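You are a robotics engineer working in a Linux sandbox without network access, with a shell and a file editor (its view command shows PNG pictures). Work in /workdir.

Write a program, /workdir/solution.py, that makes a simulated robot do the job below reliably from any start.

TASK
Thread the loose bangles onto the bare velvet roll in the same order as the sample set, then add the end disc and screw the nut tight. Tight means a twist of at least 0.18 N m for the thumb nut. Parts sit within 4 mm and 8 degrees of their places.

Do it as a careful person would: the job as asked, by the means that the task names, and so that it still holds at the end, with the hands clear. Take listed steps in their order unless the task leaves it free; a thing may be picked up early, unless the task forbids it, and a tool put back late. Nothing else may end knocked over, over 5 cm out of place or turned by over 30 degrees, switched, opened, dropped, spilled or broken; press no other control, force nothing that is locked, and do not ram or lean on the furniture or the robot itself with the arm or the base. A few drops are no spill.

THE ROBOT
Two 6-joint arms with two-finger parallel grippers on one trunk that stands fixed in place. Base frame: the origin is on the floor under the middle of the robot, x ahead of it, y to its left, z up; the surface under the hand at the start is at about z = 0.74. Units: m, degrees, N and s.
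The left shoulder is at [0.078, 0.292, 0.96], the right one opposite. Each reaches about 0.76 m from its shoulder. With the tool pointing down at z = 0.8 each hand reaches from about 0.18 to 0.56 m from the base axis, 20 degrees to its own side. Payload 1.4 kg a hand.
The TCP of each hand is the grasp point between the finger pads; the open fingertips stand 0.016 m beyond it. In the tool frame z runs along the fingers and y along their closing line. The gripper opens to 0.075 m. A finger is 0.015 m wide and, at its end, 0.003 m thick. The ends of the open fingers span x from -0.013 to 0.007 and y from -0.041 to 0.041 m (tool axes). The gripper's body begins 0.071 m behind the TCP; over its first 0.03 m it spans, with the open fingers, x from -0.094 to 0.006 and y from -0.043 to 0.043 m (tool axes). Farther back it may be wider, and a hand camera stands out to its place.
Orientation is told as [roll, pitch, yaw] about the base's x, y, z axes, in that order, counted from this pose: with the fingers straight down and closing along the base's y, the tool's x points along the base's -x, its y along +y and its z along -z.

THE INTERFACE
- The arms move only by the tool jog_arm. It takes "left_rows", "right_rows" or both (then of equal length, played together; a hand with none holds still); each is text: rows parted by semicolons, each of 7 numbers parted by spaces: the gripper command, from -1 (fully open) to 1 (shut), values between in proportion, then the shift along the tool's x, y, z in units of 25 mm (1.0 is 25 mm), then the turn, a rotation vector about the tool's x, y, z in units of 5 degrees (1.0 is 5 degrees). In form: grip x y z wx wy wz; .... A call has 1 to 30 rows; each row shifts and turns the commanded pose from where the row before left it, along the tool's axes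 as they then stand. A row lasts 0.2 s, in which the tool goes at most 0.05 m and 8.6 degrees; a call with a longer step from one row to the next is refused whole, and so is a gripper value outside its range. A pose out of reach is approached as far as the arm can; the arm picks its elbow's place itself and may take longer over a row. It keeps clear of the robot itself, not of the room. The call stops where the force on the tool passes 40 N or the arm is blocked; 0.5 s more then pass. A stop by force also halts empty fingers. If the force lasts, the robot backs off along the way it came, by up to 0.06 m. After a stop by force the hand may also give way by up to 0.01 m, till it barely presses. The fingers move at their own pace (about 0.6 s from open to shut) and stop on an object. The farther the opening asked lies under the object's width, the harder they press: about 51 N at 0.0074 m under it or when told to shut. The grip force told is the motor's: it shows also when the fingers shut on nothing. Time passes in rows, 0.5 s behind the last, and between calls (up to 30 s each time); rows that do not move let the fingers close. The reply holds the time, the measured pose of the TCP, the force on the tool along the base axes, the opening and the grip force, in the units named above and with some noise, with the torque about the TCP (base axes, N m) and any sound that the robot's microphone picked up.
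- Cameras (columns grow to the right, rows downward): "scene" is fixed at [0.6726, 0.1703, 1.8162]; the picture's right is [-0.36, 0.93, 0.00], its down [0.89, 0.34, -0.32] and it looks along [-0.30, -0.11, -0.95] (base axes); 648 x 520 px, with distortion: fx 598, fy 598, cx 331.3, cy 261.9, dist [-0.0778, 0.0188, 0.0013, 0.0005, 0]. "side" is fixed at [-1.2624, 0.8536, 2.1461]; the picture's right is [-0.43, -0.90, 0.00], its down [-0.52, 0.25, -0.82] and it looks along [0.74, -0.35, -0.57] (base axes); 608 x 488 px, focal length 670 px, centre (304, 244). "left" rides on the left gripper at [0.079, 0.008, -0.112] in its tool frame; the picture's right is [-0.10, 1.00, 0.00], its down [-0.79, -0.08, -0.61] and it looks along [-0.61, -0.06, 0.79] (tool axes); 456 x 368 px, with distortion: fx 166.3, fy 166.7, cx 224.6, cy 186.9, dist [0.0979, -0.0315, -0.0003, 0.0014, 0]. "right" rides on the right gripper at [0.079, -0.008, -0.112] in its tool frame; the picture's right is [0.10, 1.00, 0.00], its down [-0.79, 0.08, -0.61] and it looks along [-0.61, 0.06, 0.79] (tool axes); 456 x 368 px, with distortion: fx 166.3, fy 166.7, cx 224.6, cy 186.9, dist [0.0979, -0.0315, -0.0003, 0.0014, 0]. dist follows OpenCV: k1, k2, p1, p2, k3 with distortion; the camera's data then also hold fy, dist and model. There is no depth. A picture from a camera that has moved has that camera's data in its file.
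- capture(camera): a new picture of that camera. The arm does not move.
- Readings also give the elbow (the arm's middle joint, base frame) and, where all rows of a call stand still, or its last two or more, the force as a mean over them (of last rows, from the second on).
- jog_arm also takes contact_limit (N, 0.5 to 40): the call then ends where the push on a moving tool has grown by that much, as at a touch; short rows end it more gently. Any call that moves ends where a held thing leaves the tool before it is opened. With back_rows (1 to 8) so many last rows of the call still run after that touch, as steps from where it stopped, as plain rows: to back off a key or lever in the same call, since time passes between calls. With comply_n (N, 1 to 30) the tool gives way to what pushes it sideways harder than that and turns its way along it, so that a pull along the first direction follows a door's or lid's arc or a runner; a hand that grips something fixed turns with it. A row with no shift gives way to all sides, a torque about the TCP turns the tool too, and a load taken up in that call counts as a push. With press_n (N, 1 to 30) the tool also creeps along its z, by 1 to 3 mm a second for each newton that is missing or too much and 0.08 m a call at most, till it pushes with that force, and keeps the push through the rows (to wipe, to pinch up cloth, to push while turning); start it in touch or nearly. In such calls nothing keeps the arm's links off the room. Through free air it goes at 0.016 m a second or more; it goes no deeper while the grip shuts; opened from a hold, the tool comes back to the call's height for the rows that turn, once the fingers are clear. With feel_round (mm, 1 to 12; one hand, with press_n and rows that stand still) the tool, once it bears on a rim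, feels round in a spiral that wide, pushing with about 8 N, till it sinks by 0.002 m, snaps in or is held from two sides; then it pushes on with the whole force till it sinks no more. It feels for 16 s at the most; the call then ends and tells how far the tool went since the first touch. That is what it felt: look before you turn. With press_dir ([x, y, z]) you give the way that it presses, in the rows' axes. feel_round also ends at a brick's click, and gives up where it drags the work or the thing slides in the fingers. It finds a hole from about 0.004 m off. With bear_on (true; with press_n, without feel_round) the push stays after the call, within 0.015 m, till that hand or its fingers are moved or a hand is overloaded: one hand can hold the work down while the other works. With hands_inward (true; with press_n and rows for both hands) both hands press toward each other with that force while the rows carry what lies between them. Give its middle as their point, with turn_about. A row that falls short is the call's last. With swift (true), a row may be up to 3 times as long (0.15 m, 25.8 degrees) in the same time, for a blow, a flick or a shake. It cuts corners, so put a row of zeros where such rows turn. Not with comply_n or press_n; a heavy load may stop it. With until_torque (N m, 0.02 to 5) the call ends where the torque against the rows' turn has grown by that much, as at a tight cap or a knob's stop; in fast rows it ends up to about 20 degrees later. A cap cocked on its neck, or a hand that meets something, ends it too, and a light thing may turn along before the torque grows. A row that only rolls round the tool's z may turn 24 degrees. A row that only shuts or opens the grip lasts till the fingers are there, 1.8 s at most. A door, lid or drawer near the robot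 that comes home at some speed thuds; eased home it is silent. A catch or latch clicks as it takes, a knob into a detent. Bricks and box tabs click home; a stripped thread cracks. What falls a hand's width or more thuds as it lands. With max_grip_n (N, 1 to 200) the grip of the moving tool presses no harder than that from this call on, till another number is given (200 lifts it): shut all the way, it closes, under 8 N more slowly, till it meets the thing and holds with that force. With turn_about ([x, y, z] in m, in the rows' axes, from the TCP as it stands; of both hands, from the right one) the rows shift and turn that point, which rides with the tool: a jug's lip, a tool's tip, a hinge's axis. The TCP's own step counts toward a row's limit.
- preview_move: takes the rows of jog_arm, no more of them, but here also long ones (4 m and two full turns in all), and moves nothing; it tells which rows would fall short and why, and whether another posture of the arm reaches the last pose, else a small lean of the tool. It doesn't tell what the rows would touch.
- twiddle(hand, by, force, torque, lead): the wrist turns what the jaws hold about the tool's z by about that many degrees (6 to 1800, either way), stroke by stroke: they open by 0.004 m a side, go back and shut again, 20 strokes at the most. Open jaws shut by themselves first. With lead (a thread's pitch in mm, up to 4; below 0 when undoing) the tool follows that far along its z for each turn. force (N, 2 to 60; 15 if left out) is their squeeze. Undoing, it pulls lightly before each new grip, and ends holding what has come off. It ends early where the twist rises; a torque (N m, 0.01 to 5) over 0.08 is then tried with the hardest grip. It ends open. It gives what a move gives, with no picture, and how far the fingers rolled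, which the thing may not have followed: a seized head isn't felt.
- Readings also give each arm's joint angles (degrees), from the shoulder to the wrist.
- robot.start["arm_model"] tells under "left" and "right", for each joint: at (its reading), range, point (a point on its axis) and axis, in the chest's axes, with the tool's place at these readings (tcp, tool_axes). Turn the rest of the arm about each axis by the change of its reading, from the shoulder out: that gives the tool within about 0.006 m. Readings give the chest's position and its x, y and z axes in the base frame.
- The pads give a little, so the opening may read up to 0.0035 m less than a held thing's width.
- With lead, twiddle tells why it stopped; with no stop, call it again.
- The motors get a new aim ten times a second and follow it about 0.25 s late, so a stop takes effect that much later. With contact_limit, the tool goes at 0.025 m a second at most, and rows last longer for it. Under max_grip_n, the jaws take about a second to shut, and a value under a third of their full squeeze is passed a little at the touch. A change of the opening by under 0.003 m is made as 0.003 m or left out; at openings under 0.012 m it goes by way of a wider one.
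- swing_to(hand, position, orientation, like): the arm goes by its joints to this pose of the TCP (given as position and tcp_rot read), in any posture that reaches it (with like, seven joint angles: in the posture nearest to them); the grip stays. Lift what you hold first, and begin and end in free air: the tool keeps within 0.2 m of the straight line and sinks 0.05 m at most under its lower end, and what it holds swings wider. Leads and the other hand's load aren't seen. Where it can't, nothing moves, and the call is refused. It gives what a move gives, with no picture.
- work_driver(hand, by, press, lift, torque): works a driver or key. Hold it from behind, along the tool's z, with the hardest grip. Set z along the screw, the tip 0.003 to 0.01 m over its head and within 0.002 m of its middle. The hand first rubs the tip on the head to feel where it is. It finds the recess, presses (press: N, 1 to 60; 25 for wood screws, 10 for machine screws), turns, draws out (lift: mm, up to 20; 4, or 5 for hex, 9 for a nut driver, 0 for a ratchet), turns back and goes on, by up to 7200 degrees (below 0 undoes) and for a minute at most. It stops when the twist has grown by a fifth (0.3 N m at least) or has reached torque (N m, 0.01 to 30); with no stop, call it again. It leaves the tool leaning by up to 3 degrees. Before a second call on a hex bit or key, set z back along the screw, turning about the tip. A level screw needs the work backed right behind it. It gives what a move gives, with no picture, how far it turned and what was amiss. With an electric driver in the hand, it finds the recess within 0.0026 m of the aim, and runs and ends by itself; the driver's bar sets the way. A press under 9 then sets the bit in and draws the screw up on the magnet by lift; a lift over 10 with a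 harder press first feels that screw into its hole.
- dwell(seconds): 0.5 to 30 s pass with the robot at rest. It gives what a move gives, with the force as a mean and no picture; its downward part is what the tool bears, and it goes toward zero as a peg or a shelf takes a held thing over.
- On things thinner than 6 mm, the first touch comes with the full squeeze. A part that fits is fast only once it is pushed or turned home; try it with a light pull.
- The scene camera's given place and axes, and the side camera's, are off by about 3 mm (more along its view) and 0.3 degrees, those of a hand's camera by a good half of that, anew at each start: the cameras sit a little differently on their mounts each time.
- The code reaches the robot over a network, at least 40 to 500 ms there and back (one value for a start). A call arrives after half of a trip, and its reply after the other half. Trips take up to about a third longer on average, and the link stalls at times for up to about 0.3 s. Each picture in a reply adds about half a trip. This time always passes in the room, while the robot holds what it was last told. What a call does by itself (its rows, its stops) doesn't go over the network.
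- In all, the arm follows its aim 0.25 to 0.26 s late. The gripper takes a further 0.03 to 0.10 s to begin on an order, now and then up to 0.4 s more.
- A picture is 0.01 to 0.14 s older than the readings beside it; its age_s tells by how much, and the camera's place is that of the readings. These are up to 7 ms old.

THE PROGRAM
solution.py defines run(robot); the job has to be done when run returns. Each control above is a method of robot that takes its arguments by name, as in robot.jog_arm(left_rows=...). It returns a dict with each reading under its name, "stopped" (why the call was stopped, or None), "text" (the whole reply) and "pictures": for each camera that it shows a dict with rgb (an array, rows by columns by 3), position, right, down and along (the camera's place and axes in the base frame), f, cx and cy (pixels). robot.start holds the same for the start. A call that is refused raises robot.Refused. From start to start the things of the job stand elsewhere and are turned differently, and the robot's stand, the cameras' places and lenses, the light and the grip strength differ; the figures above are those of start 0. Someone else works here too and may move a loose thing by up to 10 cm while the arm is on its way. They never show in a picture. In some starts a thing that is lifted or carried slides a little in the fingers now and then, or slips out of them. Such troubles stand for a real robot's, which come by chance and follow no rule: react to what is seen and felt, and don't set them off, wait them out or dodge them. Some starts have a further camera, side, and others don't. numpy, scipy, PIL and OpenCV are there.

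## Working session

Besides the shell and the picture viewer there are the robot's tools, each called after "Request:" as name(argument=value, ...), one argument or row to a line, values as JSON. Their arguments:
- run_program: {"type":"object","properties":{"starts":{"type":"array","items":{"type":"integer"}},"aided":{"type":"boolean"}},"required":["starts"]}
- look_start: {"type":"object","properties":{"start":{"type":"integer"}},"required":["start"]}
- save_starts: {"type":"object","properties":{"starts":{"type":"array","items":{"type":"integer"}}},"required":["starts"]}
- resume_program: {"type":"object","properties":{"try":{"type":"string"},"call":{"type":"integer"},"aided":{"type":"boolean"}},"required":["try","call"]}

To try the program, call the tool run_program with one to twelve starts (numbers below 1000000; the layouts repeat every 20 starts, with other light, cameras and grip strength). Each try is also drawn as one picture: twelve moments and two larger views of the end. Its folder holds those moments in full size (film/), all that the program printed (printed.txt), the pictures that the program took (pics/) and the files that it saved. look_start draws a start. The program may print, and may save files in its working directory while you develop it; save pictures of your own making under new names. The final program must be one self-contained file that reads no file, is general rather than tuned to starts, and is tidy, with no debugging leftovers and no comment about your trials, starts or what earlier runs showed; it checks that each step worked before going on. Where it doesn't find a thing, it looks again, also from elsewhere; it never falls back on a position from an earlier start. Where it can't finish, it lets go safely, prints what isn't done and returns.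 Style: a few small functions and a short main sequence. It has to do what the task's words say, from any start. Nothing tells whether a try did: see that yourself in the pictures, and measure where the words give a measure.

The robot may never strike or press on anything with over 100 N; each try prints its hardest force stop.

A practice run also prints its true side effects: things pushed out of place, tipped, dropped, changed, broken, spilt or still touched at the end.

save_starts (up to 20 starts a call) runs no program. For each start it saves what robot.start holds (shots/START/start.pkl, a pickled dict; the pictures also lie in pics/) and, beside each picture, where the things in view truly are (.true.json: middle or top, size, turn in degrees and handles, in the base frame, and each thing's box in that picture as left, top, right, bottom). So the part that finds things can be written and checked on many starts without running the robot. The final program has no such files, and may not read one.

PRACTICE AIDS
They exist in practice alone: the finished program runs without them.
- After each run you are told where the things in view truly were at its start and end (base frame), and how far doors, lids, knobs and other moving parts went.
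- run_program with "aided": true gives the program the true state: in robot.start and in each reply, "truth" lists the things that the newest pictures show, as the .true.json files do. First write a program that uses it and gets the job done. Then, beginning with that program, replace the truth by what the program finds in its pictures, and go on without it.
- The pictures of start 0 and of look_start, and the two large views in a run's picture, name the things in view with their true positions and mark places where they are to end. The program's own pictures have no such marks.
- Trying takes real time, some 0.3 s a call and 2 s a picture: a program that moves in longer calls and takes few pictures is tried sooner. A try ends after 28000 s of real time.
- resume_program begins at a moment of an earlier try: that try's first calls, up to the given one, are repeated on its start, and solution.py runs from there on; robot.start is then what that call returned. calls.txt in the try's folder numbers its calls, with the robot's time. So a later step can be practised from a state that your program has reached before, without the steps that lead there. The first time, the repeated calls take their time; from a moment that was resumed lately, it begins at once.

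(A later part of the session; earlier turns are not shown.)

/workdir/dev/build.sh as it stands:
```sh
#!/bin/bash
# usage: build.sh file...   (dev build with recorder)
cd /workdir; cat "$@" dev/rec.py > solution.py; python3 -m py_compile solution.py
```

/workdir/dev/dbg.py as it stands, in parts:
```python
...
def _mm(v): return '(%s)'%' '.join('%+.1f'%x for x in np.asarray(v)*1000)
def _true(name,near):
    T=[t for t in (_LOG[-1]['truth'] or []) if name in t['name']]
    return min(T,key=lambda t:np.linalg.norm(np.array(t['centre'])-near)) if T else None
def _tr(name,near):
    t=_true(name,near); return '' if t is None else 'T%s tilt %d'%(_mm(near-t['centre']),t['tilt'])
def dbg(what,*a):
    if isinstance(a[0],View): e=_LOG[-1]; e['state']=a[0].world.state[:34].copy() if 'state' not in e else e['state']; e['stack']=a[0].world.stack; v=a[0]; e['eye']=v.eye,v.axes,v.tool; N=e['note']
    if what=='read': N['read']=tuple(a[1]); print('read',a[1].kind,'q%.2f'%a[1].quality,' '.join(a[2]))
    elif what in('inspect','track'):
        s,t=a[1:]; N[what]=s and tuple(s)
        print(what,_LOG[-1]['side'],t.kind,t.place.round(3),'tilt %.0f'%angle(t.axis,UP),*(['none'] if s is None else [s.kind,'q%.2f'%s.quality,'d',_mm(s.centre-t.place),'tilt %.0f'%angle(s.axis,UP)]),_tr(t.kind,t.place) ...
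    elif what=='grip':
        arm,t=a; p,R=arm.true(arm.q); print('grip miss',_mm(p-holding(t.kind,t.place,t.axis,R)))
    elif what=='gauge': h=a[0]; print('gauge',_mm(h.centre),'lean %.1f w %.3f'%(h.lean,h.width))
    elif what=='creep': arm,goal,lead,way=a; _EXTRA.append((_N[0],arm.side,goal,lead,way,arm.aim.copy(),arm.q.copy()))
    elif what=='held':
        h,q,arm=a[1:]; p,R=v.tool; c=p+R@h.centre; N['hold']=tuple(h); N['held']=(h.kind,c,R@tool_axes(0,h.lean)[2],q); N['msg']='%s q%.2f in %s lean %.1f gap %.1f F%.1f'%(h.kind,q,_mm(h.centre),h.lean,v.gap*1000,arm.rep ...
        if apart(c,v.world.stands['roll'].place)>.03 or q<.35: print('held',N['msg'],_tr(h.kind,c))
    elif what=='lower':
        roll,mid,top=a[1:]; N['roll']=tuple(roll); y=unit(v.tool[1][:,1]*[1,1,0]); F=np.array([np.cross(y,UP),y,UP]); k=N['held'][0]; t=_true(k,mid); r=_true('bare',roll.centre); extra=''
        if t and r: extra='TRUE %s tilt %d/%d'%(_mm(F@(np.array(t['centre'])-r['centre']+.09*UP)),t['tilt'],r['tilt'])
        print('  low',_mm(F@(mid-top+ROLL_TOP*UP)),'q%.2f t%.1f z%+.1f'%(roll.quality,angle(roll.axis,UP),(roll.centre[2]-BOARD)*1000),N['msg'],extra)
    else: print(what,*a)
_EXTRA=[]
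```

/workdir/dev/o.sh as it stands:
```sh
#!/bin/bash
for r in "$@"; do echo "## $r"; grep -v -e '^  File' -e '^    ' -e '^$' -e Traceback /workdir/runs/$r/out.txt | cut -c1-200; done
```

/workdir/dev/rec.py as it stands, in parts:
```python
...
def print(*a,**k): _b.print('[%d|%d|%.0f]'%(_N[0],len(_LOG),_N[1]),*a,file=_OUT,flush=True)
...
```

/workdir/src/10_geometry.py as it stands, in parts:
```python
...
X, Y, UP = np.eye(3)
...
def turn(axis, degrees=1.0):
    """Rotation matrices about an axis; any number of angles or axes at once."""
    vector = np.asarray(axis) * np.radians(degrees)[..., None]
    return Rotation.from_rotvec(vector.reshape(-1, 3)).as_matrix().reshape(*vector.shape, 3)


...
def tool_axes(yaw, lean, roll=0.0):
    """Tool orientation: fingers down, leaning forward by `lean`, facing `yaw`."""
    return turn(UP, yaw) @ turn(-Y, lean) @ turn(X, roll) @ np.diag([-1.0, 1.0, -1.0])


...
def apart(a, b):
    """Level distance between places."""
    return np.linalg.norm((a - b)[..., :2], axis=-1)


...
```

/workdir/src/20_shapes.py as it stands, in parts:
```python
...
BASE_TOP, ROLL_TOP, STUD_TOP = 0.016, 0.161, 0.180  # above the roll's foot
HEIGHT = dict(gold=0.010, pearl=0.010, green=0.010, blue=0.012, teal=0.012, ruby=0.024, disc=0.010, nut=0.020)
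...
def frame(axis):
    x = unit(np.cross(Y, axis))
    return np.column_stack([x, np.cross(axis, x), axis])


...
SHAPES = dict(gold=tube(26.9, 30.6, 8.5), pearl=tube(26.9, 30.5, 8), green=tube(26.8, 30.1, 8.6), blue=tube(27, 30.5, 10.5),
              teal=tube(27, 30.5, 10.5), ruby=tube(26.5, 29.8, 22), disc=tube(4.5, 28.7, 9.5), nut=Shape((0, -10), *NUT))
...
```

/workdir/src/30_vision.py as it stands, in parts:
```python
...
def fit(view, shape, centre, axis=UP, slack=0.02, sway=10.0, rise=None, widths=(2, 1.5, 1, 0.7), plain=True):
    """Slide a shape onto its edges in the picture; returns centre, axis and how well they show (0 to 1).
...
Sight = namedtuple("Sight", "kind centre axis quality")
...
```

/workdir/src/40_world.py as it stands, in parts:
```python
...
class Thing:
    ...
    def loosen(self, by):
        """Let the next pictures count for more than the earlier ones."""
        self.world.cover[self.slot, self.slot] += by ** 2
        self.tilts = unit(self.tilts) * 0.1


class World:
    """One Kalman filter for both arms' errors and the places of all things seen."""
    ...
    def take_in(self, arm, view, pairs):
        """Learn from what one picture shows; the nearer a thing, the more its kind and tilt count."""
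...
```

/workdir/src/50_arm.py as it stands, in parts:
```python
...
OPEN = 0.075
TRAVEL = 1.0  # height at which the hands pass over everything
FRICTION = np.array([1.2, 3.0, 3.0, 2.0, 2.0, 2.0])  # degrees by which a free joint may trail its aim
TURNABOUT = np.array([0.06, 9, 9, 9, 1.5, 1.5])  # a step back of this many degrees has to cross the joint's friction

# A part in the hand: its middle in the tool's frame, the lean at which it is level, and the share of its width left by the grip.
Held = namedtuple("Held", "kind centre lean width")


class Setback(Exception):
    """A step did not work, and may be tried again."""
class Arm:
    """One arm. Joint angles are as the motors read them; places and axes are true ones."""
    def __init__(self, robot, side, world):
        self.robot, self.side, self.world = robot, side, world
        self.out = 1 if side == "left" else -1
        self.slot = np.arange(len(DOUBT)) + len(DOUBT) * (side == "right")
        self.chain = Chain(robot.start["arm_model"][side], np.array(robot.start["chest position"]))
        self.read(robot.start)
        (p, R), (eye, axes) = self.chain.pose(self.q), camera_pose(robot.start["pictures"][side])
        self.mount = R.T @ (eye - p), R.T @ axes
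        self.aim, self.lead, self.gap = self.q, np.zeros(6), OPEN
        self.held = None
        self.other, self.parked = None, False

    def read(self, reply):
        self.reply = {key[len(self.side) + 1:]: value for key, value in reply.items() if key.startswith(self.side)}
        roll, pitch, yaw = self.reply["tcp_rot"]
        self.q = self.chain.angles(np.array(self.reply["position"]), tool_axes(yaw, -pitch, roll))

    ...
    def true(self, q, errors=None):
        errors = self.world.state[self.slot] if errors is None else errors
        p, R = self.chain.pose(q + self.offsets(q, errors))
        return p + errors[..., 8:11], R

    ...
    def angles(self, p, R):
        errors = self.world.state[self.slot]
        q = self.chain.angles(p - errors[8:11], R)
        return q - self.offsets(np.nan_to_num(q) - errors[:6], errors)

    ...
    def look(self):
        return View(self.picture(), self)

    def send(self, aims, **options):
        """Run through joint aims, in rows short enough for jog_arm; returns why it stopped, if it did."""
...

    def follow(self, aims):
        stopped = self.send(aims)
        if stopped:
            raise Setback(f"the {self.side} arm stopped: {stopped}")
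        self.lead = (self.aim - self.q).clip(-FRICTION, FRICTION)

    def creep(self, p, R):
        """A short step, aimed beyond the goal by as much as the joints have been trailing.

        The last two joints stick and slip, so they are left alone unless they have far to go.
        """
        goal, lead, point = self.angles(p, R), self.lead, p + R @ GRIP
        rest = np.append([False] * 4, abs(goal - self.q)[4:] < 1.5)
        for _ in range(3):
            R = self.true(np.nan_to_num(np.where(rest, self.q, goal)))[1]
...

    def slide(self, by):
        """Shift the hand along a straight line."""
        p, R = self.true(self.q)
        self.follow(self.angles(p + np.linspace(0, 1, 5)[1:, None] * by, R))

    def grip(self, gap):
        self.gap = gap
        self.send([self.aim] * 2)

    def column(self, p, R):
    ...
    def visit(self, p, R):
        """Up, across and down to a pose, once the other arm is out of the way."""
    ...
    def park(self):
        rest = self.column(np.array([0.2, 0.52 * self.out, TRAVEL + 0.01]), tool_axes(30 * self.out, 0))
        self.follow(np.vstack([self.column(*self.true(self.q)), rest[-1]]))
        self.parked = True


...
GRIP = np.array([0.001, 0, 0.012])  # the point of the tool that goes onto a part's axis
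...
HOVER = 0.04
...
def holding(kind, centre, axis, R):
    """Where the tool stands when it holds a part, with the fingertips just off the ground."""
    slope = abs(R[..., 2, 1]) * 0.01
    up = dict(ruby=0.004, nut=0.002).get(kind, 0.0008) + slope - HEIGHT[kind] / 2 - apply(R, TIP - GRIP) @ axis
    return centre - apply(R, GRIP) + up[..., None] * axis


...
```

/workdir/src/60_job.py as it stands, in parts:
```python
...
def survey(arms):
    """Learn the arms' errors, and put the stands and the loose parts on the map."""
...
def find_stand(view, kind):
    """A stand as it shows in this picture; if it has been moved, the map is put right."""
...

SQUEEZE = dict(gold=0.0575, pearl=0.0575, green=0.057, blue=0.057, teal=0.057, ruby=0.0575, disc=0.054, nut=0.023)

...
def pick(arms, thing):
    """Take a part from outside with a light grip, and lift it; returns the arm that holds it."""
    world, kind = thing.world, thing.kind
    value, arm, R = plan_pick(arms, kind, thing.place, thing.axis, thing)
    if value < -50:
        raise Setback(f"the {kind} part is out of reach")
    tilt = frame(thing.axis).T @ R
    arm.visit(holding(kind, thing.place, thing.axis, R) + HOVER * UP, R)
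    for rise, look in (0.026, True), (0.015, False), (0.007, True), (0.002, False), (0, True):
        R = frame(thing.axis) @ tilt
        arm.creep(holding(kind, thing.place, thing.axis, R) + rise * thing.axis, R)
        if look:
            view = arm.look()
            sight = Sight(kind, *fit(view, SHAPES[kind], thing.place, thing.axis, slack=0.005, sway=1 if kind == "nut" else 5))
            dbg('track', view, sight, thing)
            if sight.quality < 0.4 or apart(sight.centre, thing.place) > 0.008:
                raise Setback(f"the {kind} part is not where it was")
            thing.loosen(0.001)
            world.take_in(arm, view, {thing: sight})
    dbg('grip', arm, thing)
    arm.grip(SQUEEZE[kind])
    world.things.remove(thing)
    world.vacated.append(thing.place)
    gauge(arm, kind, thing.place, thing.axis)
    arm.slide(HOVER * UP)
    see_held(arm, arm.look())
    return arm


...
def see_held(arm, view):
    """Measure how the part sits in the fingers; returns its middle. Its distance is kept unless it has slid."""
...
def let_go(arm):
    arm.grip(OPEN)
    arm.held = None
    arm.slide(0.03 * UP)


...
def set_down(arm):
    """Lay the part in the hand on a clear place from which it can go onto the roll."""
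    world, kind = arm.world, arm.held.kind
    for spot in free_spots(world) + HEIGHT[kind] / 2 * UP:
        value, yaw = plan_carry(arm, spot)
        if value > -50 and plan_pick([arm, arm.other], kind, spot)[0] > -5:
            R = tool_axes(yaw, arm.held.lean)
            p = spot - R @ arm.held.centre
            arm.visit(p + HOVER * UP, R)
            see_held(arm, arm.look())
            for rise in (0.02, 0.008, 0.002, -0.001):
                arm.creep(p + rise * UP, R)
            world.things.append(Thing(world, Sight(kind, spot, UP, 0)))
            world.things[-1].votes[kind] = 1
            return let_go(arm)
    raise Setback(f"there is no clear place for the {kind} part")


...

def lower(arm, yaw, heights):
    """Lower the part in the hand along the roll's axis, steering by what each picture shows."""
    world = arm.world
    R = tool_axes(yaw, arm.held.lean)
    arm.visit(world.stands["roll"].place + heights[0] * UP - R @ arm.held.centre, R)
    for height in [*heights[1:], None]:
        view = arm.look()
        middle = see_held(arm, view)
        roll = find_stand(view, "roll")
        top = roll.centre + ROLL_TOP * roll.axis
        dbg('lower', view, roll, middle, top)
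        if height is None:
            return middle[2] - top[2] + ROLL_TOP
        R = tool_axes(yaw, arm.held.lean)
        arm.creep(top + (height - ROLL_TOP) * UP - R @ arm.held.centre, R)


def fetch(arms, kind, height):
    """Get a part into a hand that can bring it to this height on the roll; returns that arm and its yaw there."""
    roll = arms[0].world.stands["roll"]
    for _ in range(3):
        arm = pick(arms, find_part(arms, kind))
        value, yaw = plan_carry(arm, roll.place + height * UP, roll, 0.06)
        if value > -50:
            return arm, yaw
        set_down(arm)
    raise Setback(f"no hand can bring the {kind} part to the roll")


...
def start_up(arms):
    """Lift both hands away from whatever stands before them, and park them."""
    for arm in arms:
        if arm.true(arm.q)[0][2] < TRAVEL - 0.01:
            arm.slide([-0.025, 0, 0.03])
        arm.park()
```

View /workdir/view/a.png

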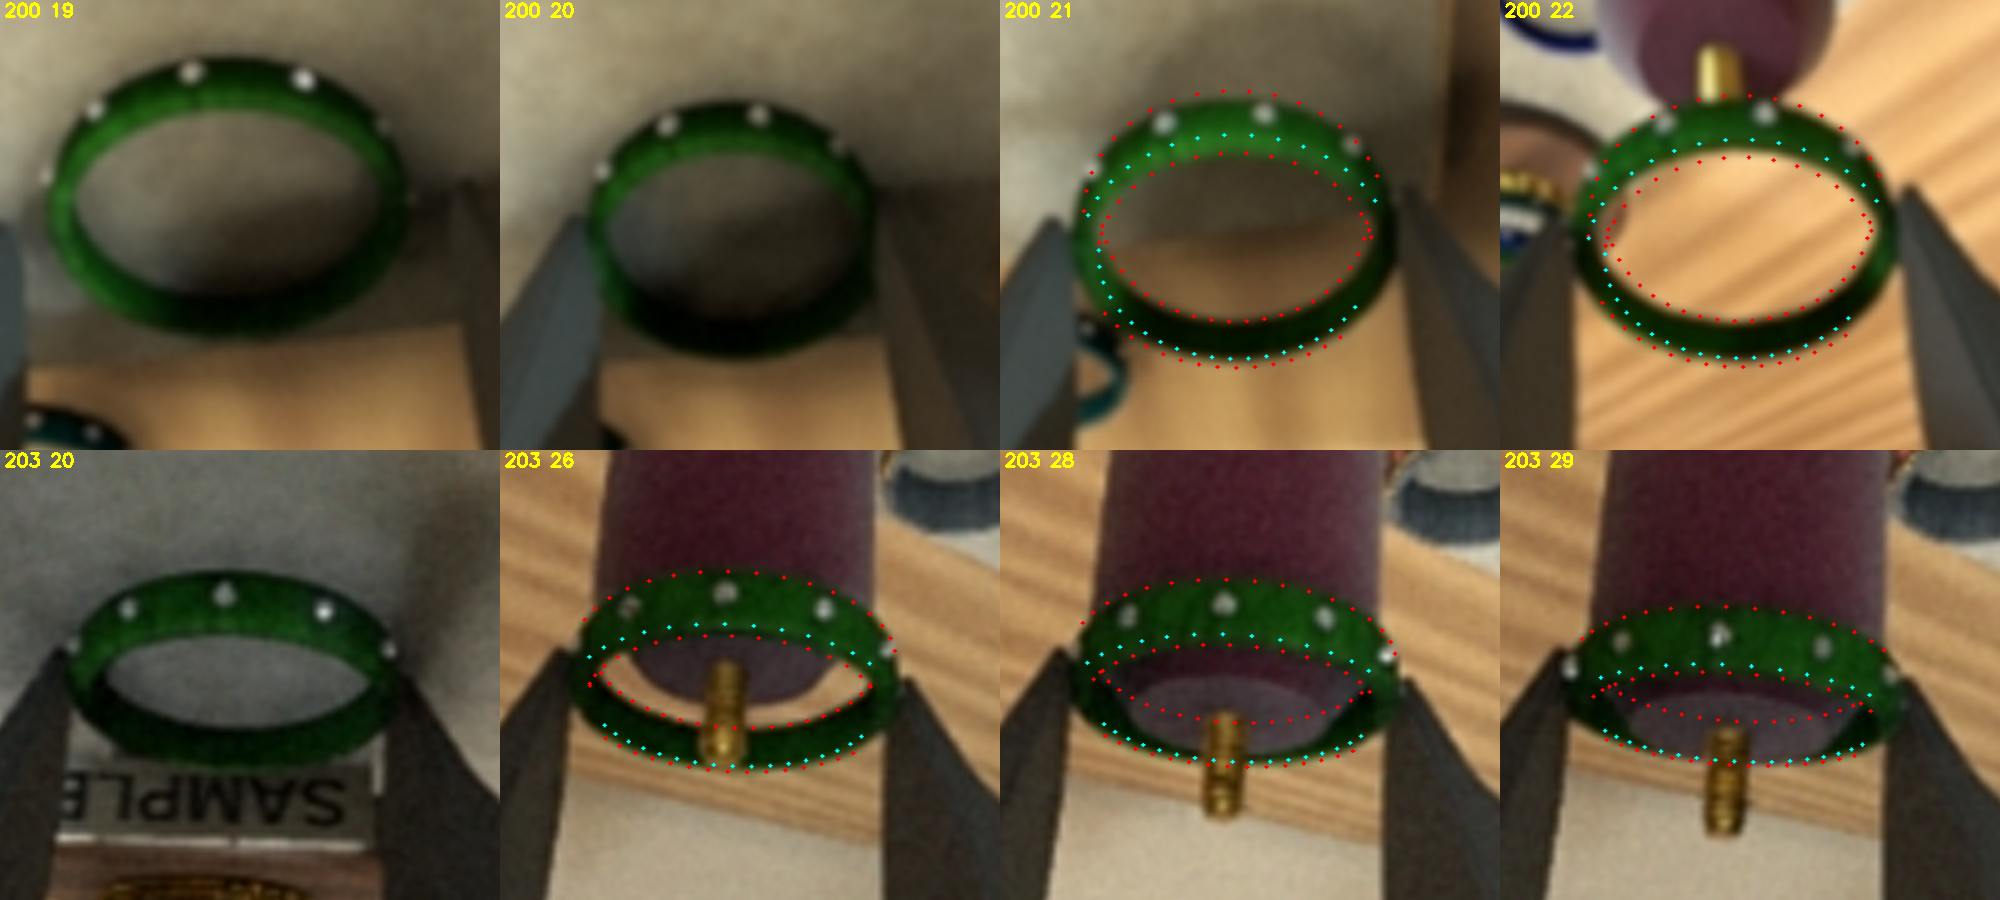

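```bash
cd /workdir && python3 - <<'EOF'
def sub(f,a,b,cnt=1):
    s=open(f).read(); assert a in s,(f,a); open(f,'w').write(s.replace(a,b,cnt))
s=open('src/50_arm.py').read()
a=s.index('    def follow(self'); b=s.index('    def slide(self')
s=s[:a]+'''    def follow(self, aims):
        stopped = self.send(aims)
        if stopped:
            raise Setback(f"the {self.side} arm stopped: {stopped}")

    def settle(self, p, R):
        """Come down onto a pose with a run-up in each joint, so that friction leaves the same lag as last time."""
        self.follow(self.angles(p + self.lag, R) + np.array([1, 1, 0.6, 0.3, 0.1, 0, 0])[:, None] * RUN_UP)
        here, axes = self.true(self.q)
        miss = p + R @ GRIP - here - axes @ GRIP
        self.lag = (self.lag + miss).clip(-0.02, 0.02)
        dbg('settle', self, miss)

'''+s[b:]
a=s.index('FRICTION = '); b=s.index('\n\n# A part in the hand')
s=s[:a]+'RUN_UP = np.array([1.1, -2.5, -2.5, 3.0, 0, 0])  # degrees; more than the joints\' friction holds back\n'+s[b:]
s=s.replace('self.aim, self.lead, self.gap = self.q, np.zeros(6), OPEN','self.aim, self.lag, self.gap = self.q, np.zeros(3), OPEN')
s=s.replace('''    def grip(self, gap):
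        self.gap = gap
        self.send([self.aim] * 2)
''','''    def grip(self, *gaps):
        """The fingers overshoot a long step, so a gentle grip is made in several."""
        for self.gap in gaps:
            self.send([self.aim] * 2)
''')
open('src/50_arm.py','w').write(s)
s=open('src/60_job.py').read()
a=s.index('    for rise, look in (0.026'); b=s.index("    dbg('grip'")
s=s[:a]+'''    for rise in (0.022, 0.006, 0):
        R = frame(thing.axis) @ tilt
        arm.settle(holding(kind, thing.place, thing.axis, R) + rise * thing.axis, R)
        view = arm.look()
        sight = Sight(kind, *fit(view, SHAPES[kind], thing.place, thing.axis, slack=0.005, sway=1 if kind == "nut" else 5))
        dbg('track', view, sight, thing)
        if sight.quality < 0.4 or apart(sight.centre, thing.place) > 0.008:
            raise Setback(f"the {kind} part is not where it was")
        thing.loosen(0.001)
        world.take_in(arm, view, {thing: sight})
'''+s[b:]
s=s.replace('arm.grip(SQUEEZE[kind])','arm.grip(*SQUEEZE.get(kind, (0.0655, 0.0618, 0.0582)))')
s=s.replace('SQUEEZE = dict(gold=0.0575, pearl=0.0575, green=0.057, blue=0.057, teal=0.057, ruby=0.0575, disc=0.054, nut=0.023)','SQUEEZE = dict(disc=(0.063, 0.054), nut=(0.034, 0.023))')
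s=s.replace('''            for rise in (0.02, 0.008, 0.002, -0.001):
                arm.creep(p + rise * UP, R)''','''            for rise in (0.015, 0.004, 0):
                arm.settle(p + rise * UP, R)''')
a=s.index('def lower('); b=s.index('def fetch')
s=s[:a]+'''def offset(arm):
    """Where the top of the roll is, and how far the middle of the part in the hand is from it."""
    view = arm.look()
    middle = see_held(arm, view)
    roll = find_stand(view, "roll")
    top = roll.centre + ROLL_TOP * roll.axis
    dbg('lower', view, roll, middle, top)
    return top, middle - top


def centre_over(arm, yaw, height, within):
    """Bring the part in the hand onto the roll's axis, at this height over its top."""
    R = tool_axes(yaw, arm.held.lean)
    arm.visit(arm.world.stands["roll"].place + (ROLL_TOP + height + HOVER) * UP - R @ arm.held.centre, R)
    top, miss = offset(arm)
    for step in range(12):
        R = tool_axes(yaw, arm.held.lean)
        arm.settle(top + (height + 0.015 * (step == 0)) * UP - R @ arm.held.centre + SHIFT, R)
        top, miss = offset(arm)
        if np.hypot(*(miss - SHIFT)[:2]) < within * (1 + step / 12) and abs(miss[2] - height) < 0.003:
            return
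    raise Setback(f"the {arm.held.kind} part cannot be centred over the roll")


'''+s[b:]
open('src/60_job.py','w').write(s)
s=open('dev/dbg.py').read()
a=s.index("    elif what=='creep'"); b=s.index("    elif what=='held'")
s=s[:a]+"    elif what=='settle': arm,miss=a; _G['miss']='miss '+_mm(turn(UP,-arm.q[0]).dot(-miss))\n"+s[b:]+'_G={}\n'
s=s.replace("N['msg'],extra)","N['msg'],extra,_G.pop('miss',''))").replace("_tr(t.kind,t.place))","_tr(t.kind,t.place),_G.pop('miss',''))")
open('dev/dbg.py','w').write(s)
EOF
cat > dev/x_tol.py <<'EOF'
SHIFT=np.zeros(3)
def run(robot):
    global SHIFT
    world = World()
    arms = [Arm(robot, side, world) for side in ("left", "right")]
    arms[0].other, arms[1].other = arms[::-1]
    start_up(arms); survey(arms)
    world.parts=('gold','teal','pearl','blue','green')*2+('ruby','disc','nut')
    offs=[(0,0),(0,0),(0,0),(0,0),(0,0),(1.2,0),(-1.2,0),(0,1.2),(2,0),(-2,0)]
    for kind,off in zip(world.parts,offs):
        print('=====',kind,off)
        arm,yaw=fetch(arms,kind,.15); SHIFT=turn(UP,yaw)@[*off,0]/1000
        centre_over(arm,yaw,-.007+HEIGHT[kind]/2,.0006)
        arm.grip(.0618,.066); v=arm.look(); dbg('pic',v); r=_true('bare',np.zeros(3)); t=_true(kind,np.array(r['centre'])); print('RESULT',t['centre'],t['tilt'],r['centre'])
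        if t['centre'][2]>.89: return
        let_go(arm); world.stack+=(kind,)
    for a in arms: a.park()
EOF
sed -i "s/    else: print(what,\*a)/    elif what!='pic': print(what,*a)/" dev/dbg.py
bash dev/build.sh src/*.py dev/x_tol.py dev/dbg.py
```

```text
(no output)
```

Request:
run_program(
  starts=[203,200],
  aided=true,
)

```text
start 203: the program ran to its end; ended at 217 s after 80 calls; force stops 0; side effects: none; picture: runs/021_start203/film.png
truly, at the start (base frame, m): bare bangle roll middle [0.528, -0.065, 0.841], turned -89.0 degrees; gold chain bangle middle [0.377, -0.235, 0.756], turned 166.0 degrees; teal silk bangle middle [0.405, 0.323, 0.746], turned -72.0 degrees; pearl bangle middle [0.502, -0.365, 0.756], turned -89.0 degrees; blue silk bangle middle [0.359, -0.138, 0.757], turned -133.0 degrees; green silk bangle middle [0.501, -0.271, 0.756], turned -89.0 degrees; broad ruby bangle middle [0.587, 0.063, 0.763], turned 163.0 degrees; green silk bangle middle [0.393, 0.233, 0.756], turned -89.0 degrees; blue silk bangle middle [0.496, 0.05, 0.757], turned -3.0 degrees; pearl bangle middle [0.523, 0.164, 0.756], turned -52.0 degrees; teal silk bangle middle [0.349, -0.38, 0.755], turned 88.0 degrees; gold chain bangle middle [0.388, 0.057, 0.756], turned 98.0 degrees; end disc middle [0.576, 0.272, 0.756], turned -22.0 degrees; thumb nut middle [0.411, -0.025, 0.761], turned -116.0 degrees; bangle set board middle [0.498, -0.066, 0.745], turned -89.0 degrees; sample bangle set middle [0.6, -0.279, 0.847], turned -89.0 degrees
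truly, at the end (base frame, m): bare bangle roll middle [0.528, -0.065, 0.841], turned -89.0 degrees; gold chain bangle middle [0.52, -0.068, 0.9], turned 179.0 degrees; teal silk bangle middle [0.405, 0.323, 0.746], turned -72.0 degrees; pearl bangle middle [0.502, -0.365, 0.756], turned -89.0 degrees; blue silk bangle middle [0.359, -0.138, 0.757], turned -133.0 degrees; green silk bangle middle [0.501, -0.271, 0.756], turned -89.0 degrees; broad ruby bangle middle [0.587, 0.063, 0.763], turned 163.0 degrees; green silk bangle middle [0.393, 0.233, 0.756], turned -89.0 degrees; blue silk bangle middle [0.496, 0.05, 0.757], turned -3.0 degrees; pearl bangle middle [0.523, 0.164, 0.756], turned -52.0 degrees; teal silk bangle middle [0.349, -0.38, 0.755], turned 88.0 degrees; gold chain bangle middle [0.388, 0.057, 0.756], turned 98.0 degrees; end disc middle [0.576, 0.272, 0.756], turned -22.0 degrees; thumb nut middle [0.411, -0.025, 0.761], turned -116.0 degrees; bangle set board middle [0.498, -0.066, 0.745], turned -89.0 degrees; sample bangle set middle [0.6, -0.279, 0.847], turned -89.0 degrees

start 200: the program ran to its end; ended at 278 s after 93 calls; force stops 0; side effects: set bangle0 is still touched; picture: runs/021_start200/film.png
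truly, at the start (base frame, m): bare bangle roll middle [0.375, 0.025, 0.841], turned -90.0 degrees; gold chain bangle middle [0.238, -0.109, 0.756], turned -123.0 degrees; teal silk bangle middle [0.321, 0.429, 0.746], turned 128.0 degrees; pearl bangle middle [0.352, -0.334, 0.753], turned -178.0 degrees; blue silk bangle middle [0.268, 0.146, 0.757], turned -173.0 degrees; green silk bangle middle [0.345, -0.18, 0.756], turned -90.0 degrees; broad ruby bangle middle [0.498, 0.164, 0.762], turned 31.0 degrees; green silk bangle middle [0.245, 0.325, 0.756], turned -90.0 degrees; blue silk bangle middle [0.395, -0.076, 0.757], turned -2.0 degrees; pearl bangle middle [0.361, 0.165, 0.756], turned 161.0 degrees; teal silk bangle middle [0.245, -0.275, 0.757], turned -90.0 degrees; gold chain bangle middle [0.24, 0.245, 0.756], turned 98.0 degrees; end disc middle [0.424, 0.319, 0.756], turned 116.0 degrees; thumb nut middle [0.245, 0.025, 0.761], turned -90.0 degrees; sample bangle set middle [0.444, -0.19, 0.847], turned -90.0 degrees; bangle set board middle [0.345, 0.025, 0.745], turned -90.0 degrees
truly, at the end (base frame, m): bare bangle roll middle [0.375, 0.025, 0.841], turned -90.0 degrees; gold chain bangle middle [0.375, 0.026, 0.915], turned -79.0 degrees; teal silk bangle middle [0.321, 0.429, 0.746], turned 128.0 degrees; pearl bangle middle [0.352, -0.334, 0.753], turned -178.0 degrees; blue silk bangle middle [0.268, 0.146, 0.757], turned -173.0 degrees; green silk bangle middle [0.345, -0.18, 0.756], turned -90.0 degrees; broad ruby bangle middle [0.498, 0.164, 0.762], turned 31.0 degrees; green silk bangle middle [0.245, 0.325, 0.756], turned -90.0 degrees; blue silk bangle middle [0.395, -0.076, 0.757], turned -2.0 degrees; pearl bangle middle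 [0.361, 0.165, 0.756], turned 161.0 degrees; teal silk bangle middle [0.245, -0.275, 0.757], turned -90.0 degrees; gold chain bangle middle [0.24, 0.245, 0.756], turned 98.0 degrees; end disc middle [0.424, 0.319, 0.756], turned 116.0 degrees; thumb nut middle [0.245, 0.025, 0.761], turned -90.0 degrees; bangle set board middle [0.345, 0.025, 0.745], turned -90.0 degrees; sample bangle set middle [0.444, -0.19, 0.847], turned -90.0 degrees
```

```bash
cd /workdir && dev/o.sh 021_start203 021_start200 | grep -v -e gauge -e 'grip miss' -e inspect | cut -c1-190 | head -150
```

```text
## 021_start203
[47|16|134] ===== gold (0, 0)
[53|18|181] track right gold [ 0.374 -0.235  0.756] tilt 0 gold q0.70 d (-0.4 -0.5 +0.5) tilt 0 T(-2.8 +0.4 -0.5) tilt 0 miss (+3.7 +0.1 +3.7)
[55|19|183] track right gold [ 0.374 -0.235  0.756] tilt 0 gold q0.69 d (+0.2 +0.3 +0.4) tilt 0 T(-2.9 +0.1 -0.2) tilt 0 miss (+0.9 +1.6 -0.7)
[57|20|185] track right gold [ 0.374 -0.235  0.756] tilt 0 gold q0.65 d (+0.0 -0.0 -0.2) tilt 0 T(-2.8 +0.3 +0.0) tilt 0 miss (+0.0 -1.4 +0.0)
[60|20|188] STOPPED stopped in row 2 (right hand): the held thing left the tool; the commanded pose is now the measured one
[64|22|191] held gold q0.73 in (+2.8 +0.8 +12.1) lean 24.5 gap 57.6 F4.0 T(-3.6 +1.0 +1.6) tilt 1
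[67|23|202]   low (+1.1 -1.1 +190.6) q0.74 t0.4 z+1.2 gold q0.70 in (+1.6 +0.6 +13.8) lean 24.3 gap 57.6 F4.2 TRUE (-1.3 -0.4 +192.0) tilt 1/0 
[69|24|205]   low (-4.7 +6.8 +179.4) q0.71 t0.4 z+0.1 gold q0.73 in (+2.8 +0.7 +12.0) lean 24.7 gap 57.6 F3.4 TRUE (-7.5 +7.3 +181.0) tilt 0/0 miss (-5.1 +3.5 +4.3)
[71|25|207]   low (+0.2 -0.4 +155.9) q0.72 t0.2 z+0.2 gold q0.59 in (+2.2 +1.3 +13.2) lean 24.1 gap 57.6 F4.3 TRUE (-1.8 -1.3 +158.0) tilt 0/0 miss (+0.4 +0.2 -2.5)
[73|26|210]   low (+0.8 +0.2 +164.6) q0.72 t0.3 z-0.1 gold q0.70 in (+2.4 +0.6 +12.7) lean 24.5 gap 57.6 F4.2 TRUE (-0.9 +0.5 +166.0) tilt 0/0 miss (+1.2 +0.5 +5.3)
[75|27|212]   low (+0.1 +1.1 +156.5) q0.68 t0.3 z+0.5 gold q0.61 in (+2.0 +1.1 +13.5) lean 23.7 gap 57.6 F4.2 TRUE (-1.8 +0.9 +159.0) tilt 1/0 miss (+0.0 +0.3 -1.7)
[77|28|214]   low (-0.5 +0.6 +160.5) q0.72 t0.2 z+0.4 gold q0.72 in (+2.9 +1.0 +12.0) lean 24.6 gap 57.6 F3.9 TRUE (-3.1 +0.5 +163.0) tilt 0/0 miss (-0.4 +0.7 +1.6)
[80|29|216] RESULT [0.52, -0.068, 0.9] 41 [0.528, -0.065, 0.841]
[80|29|216] cpu 54.772348521
## 021_start200
[48|16|155] ===== gold (0, 0)
[56|18|216] track left gold [ 0.24  -0.114  0.755] tilt 0 gold q0.61 d (-1.9 -0.8 -0.1) tilt 1 T(+1.5 -4.9 -0.5) tilt 0 miss (+1.9 +2.5 +7.5)
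[58|19|219] track left gold [ 0.238 -0.114  0.756] tilt 0 gold q0.55 d (+0.1 -1.1 -0.8) tilt 1 T(+0.3 -5.2 -0.3) tilt 0 miss (+0.8 -1.1 +0.3)
[60|20|222] track left gold [ 0.238 -0.115  0.755] tilt 0 gold q0.57 d (-0.5 -0.3 -0.3) tilt 1 T(+0.3 -5.7 -0.7) tilt 0 miss (+0.2 +0.2 +0.1)
[66|22|230] held gold q0.71 in (+0.8 -0.6 +11.9) lean 15.4 gap 58.6 F2.8 T(+1.4 -6.3 +0.3) tilt 1
[69|23|239]   low (-0.1 -6.6 +195.7) q0.69 t0.6 z-0.9 gold q0.77 in (+1.0 -0.8 +11.4) lean 15.2 gap 58.6 F3.4 TRUE (-1.7 -7.0 +197.0) tilt 1/0 
[71|24|243]   low (-3.8 +4.6 +173.2) q0.71 t0.6 z-1.2 gold q0.75 in (+1.0 -0.6 +11.4) lean 15.4 gap 58.6 F2.6 TRUE (-5.4 +4.6 +174.0) tilt 1/0 miss (-3.8 +1.4 -1.1)
[73|25|246]   low (-0.0 +1.4 +157.2) q0.64 t0.7 z+1.3 gold q0.69 in (+1.4 -0.6 +11.1) lean 16.0 gap 58.6 F3.2 TRUE (-0.7 +0.7 +161.0) tilt 1/0 miss (+0.2 +0.4 +0.6)
[75|26|249]   low (+1.1 +0.4 +161.6) q0.71 t0.6 z-0.9 gold q0.75 in (+1.4 -0.8 +10.7) lean 15.7 gap 58.6 F2.9 TRUE (+0.0 +0.0 +163.0) tilt 2/0 miss (+0.5 -0.2 +0.1)
[77|27|252]   low (-0.9 +1.8 +157.5) q0.66 t0.7 z+1.0 gold q0.68 in (+1.8 -0.7 +10.5) lean 16.5 gap 58.6 F2.6 TRUE (-1.3 +1.5 +161.0) tilt 2/0 miss (-0.5 +0.9 +0.5)
[79|28|255]   low (-0.1 -0.3 +155.9) q0.65 t1.1 z+2.6 gold q0.78 in (+1.5 -0.9 +10.6) lean 15.9 gap 58.6 F2.6 TRUE (+0.0 +0.0 +161.0) tilt 2/0 miss (+0.3 -0.9 -2.0)
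[81|29|258]   low (+1.0 +0.7 +163.1) q0.71 t0.6 z-1.0 gold q0.75 in (+1.3 -0.7 +10.8) lean 15.7 gap 58.6 F2.8 TRUE (+0.0 +0.0 +164.0) tilt 2/0 miss (+0.0 -0.0 +0.5)
[83|30|261]   low (+0.0 +0.8 +155.9) q0.69 t0.6 z+0.8 gold q0.62 in (+1.4 -1.4 +11.7) lean 16.8 gap 58.6 F2.7 TRUE (-0.7 +0.8 +159.0) tilt 1/0 miss (-0.2 +0.8 -0.8)
[85|31|264]   low (+0.3 +1.1 +162.8) q0.71 t0.7 z-0.9 gold q0.75 in (+0.9 -0.7 +11.5) lean 15.4 gap 58.6 F3.3 TRUE (-0.7 +0.8 +164.0) tilt 3/0 miss (+0.1 -0.1 +1.7)
[87|32|268]   low (-0.6 -1.0 +155.6) q0.67 t0.6 z+1.2 gold q0.65 in (+0.8 -1.1 +12.4) lean 16.0 gap 58.6 F3.1 TRUE (-2.2 -0.6 +159.0) tilt 1/0 miss (-1.0 -1.2 -1.0)
[89|33|271]   low (+1.2 +1.2 +161.8) q0.72 t0.7 z-1.2 gold q0.76 in (+1.4 -0.7 +10.7) lean 15.8 gap 58.6 F2.2 TRUE (+0.1 +1.4 +163.0) tilt 2/0 miss (+1.5 +0.1 +0.4)
[91|34|274]   low (+0.0 +0.2 +155.4) q0.69 t0.6 z+0.4 gold q0.64 in (+1.0 -1.7 +12.2) lean 16.4 gap 58.6 F2.8 TRUE (-0.7 +0.8 +158.0) tilt 1/0 miss (-0.4 +0.4 -1.7)
[93|35|277]   low (-0.1 +0.8 +163.0) q0.72 t0.6 z-1.0 gold q0.75 in (+1.1 -0.7 +11.1) lean 15.6 gap 58.6 F2.4 TRUE (-0.7 +0.7 +164.0) tilt 2/0 miss (-0.3 -0.8 +2.3)
<run_path>.Setback: the gold part cannot be centred over the roll
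[93|35|277] cpu 49.70748195
```

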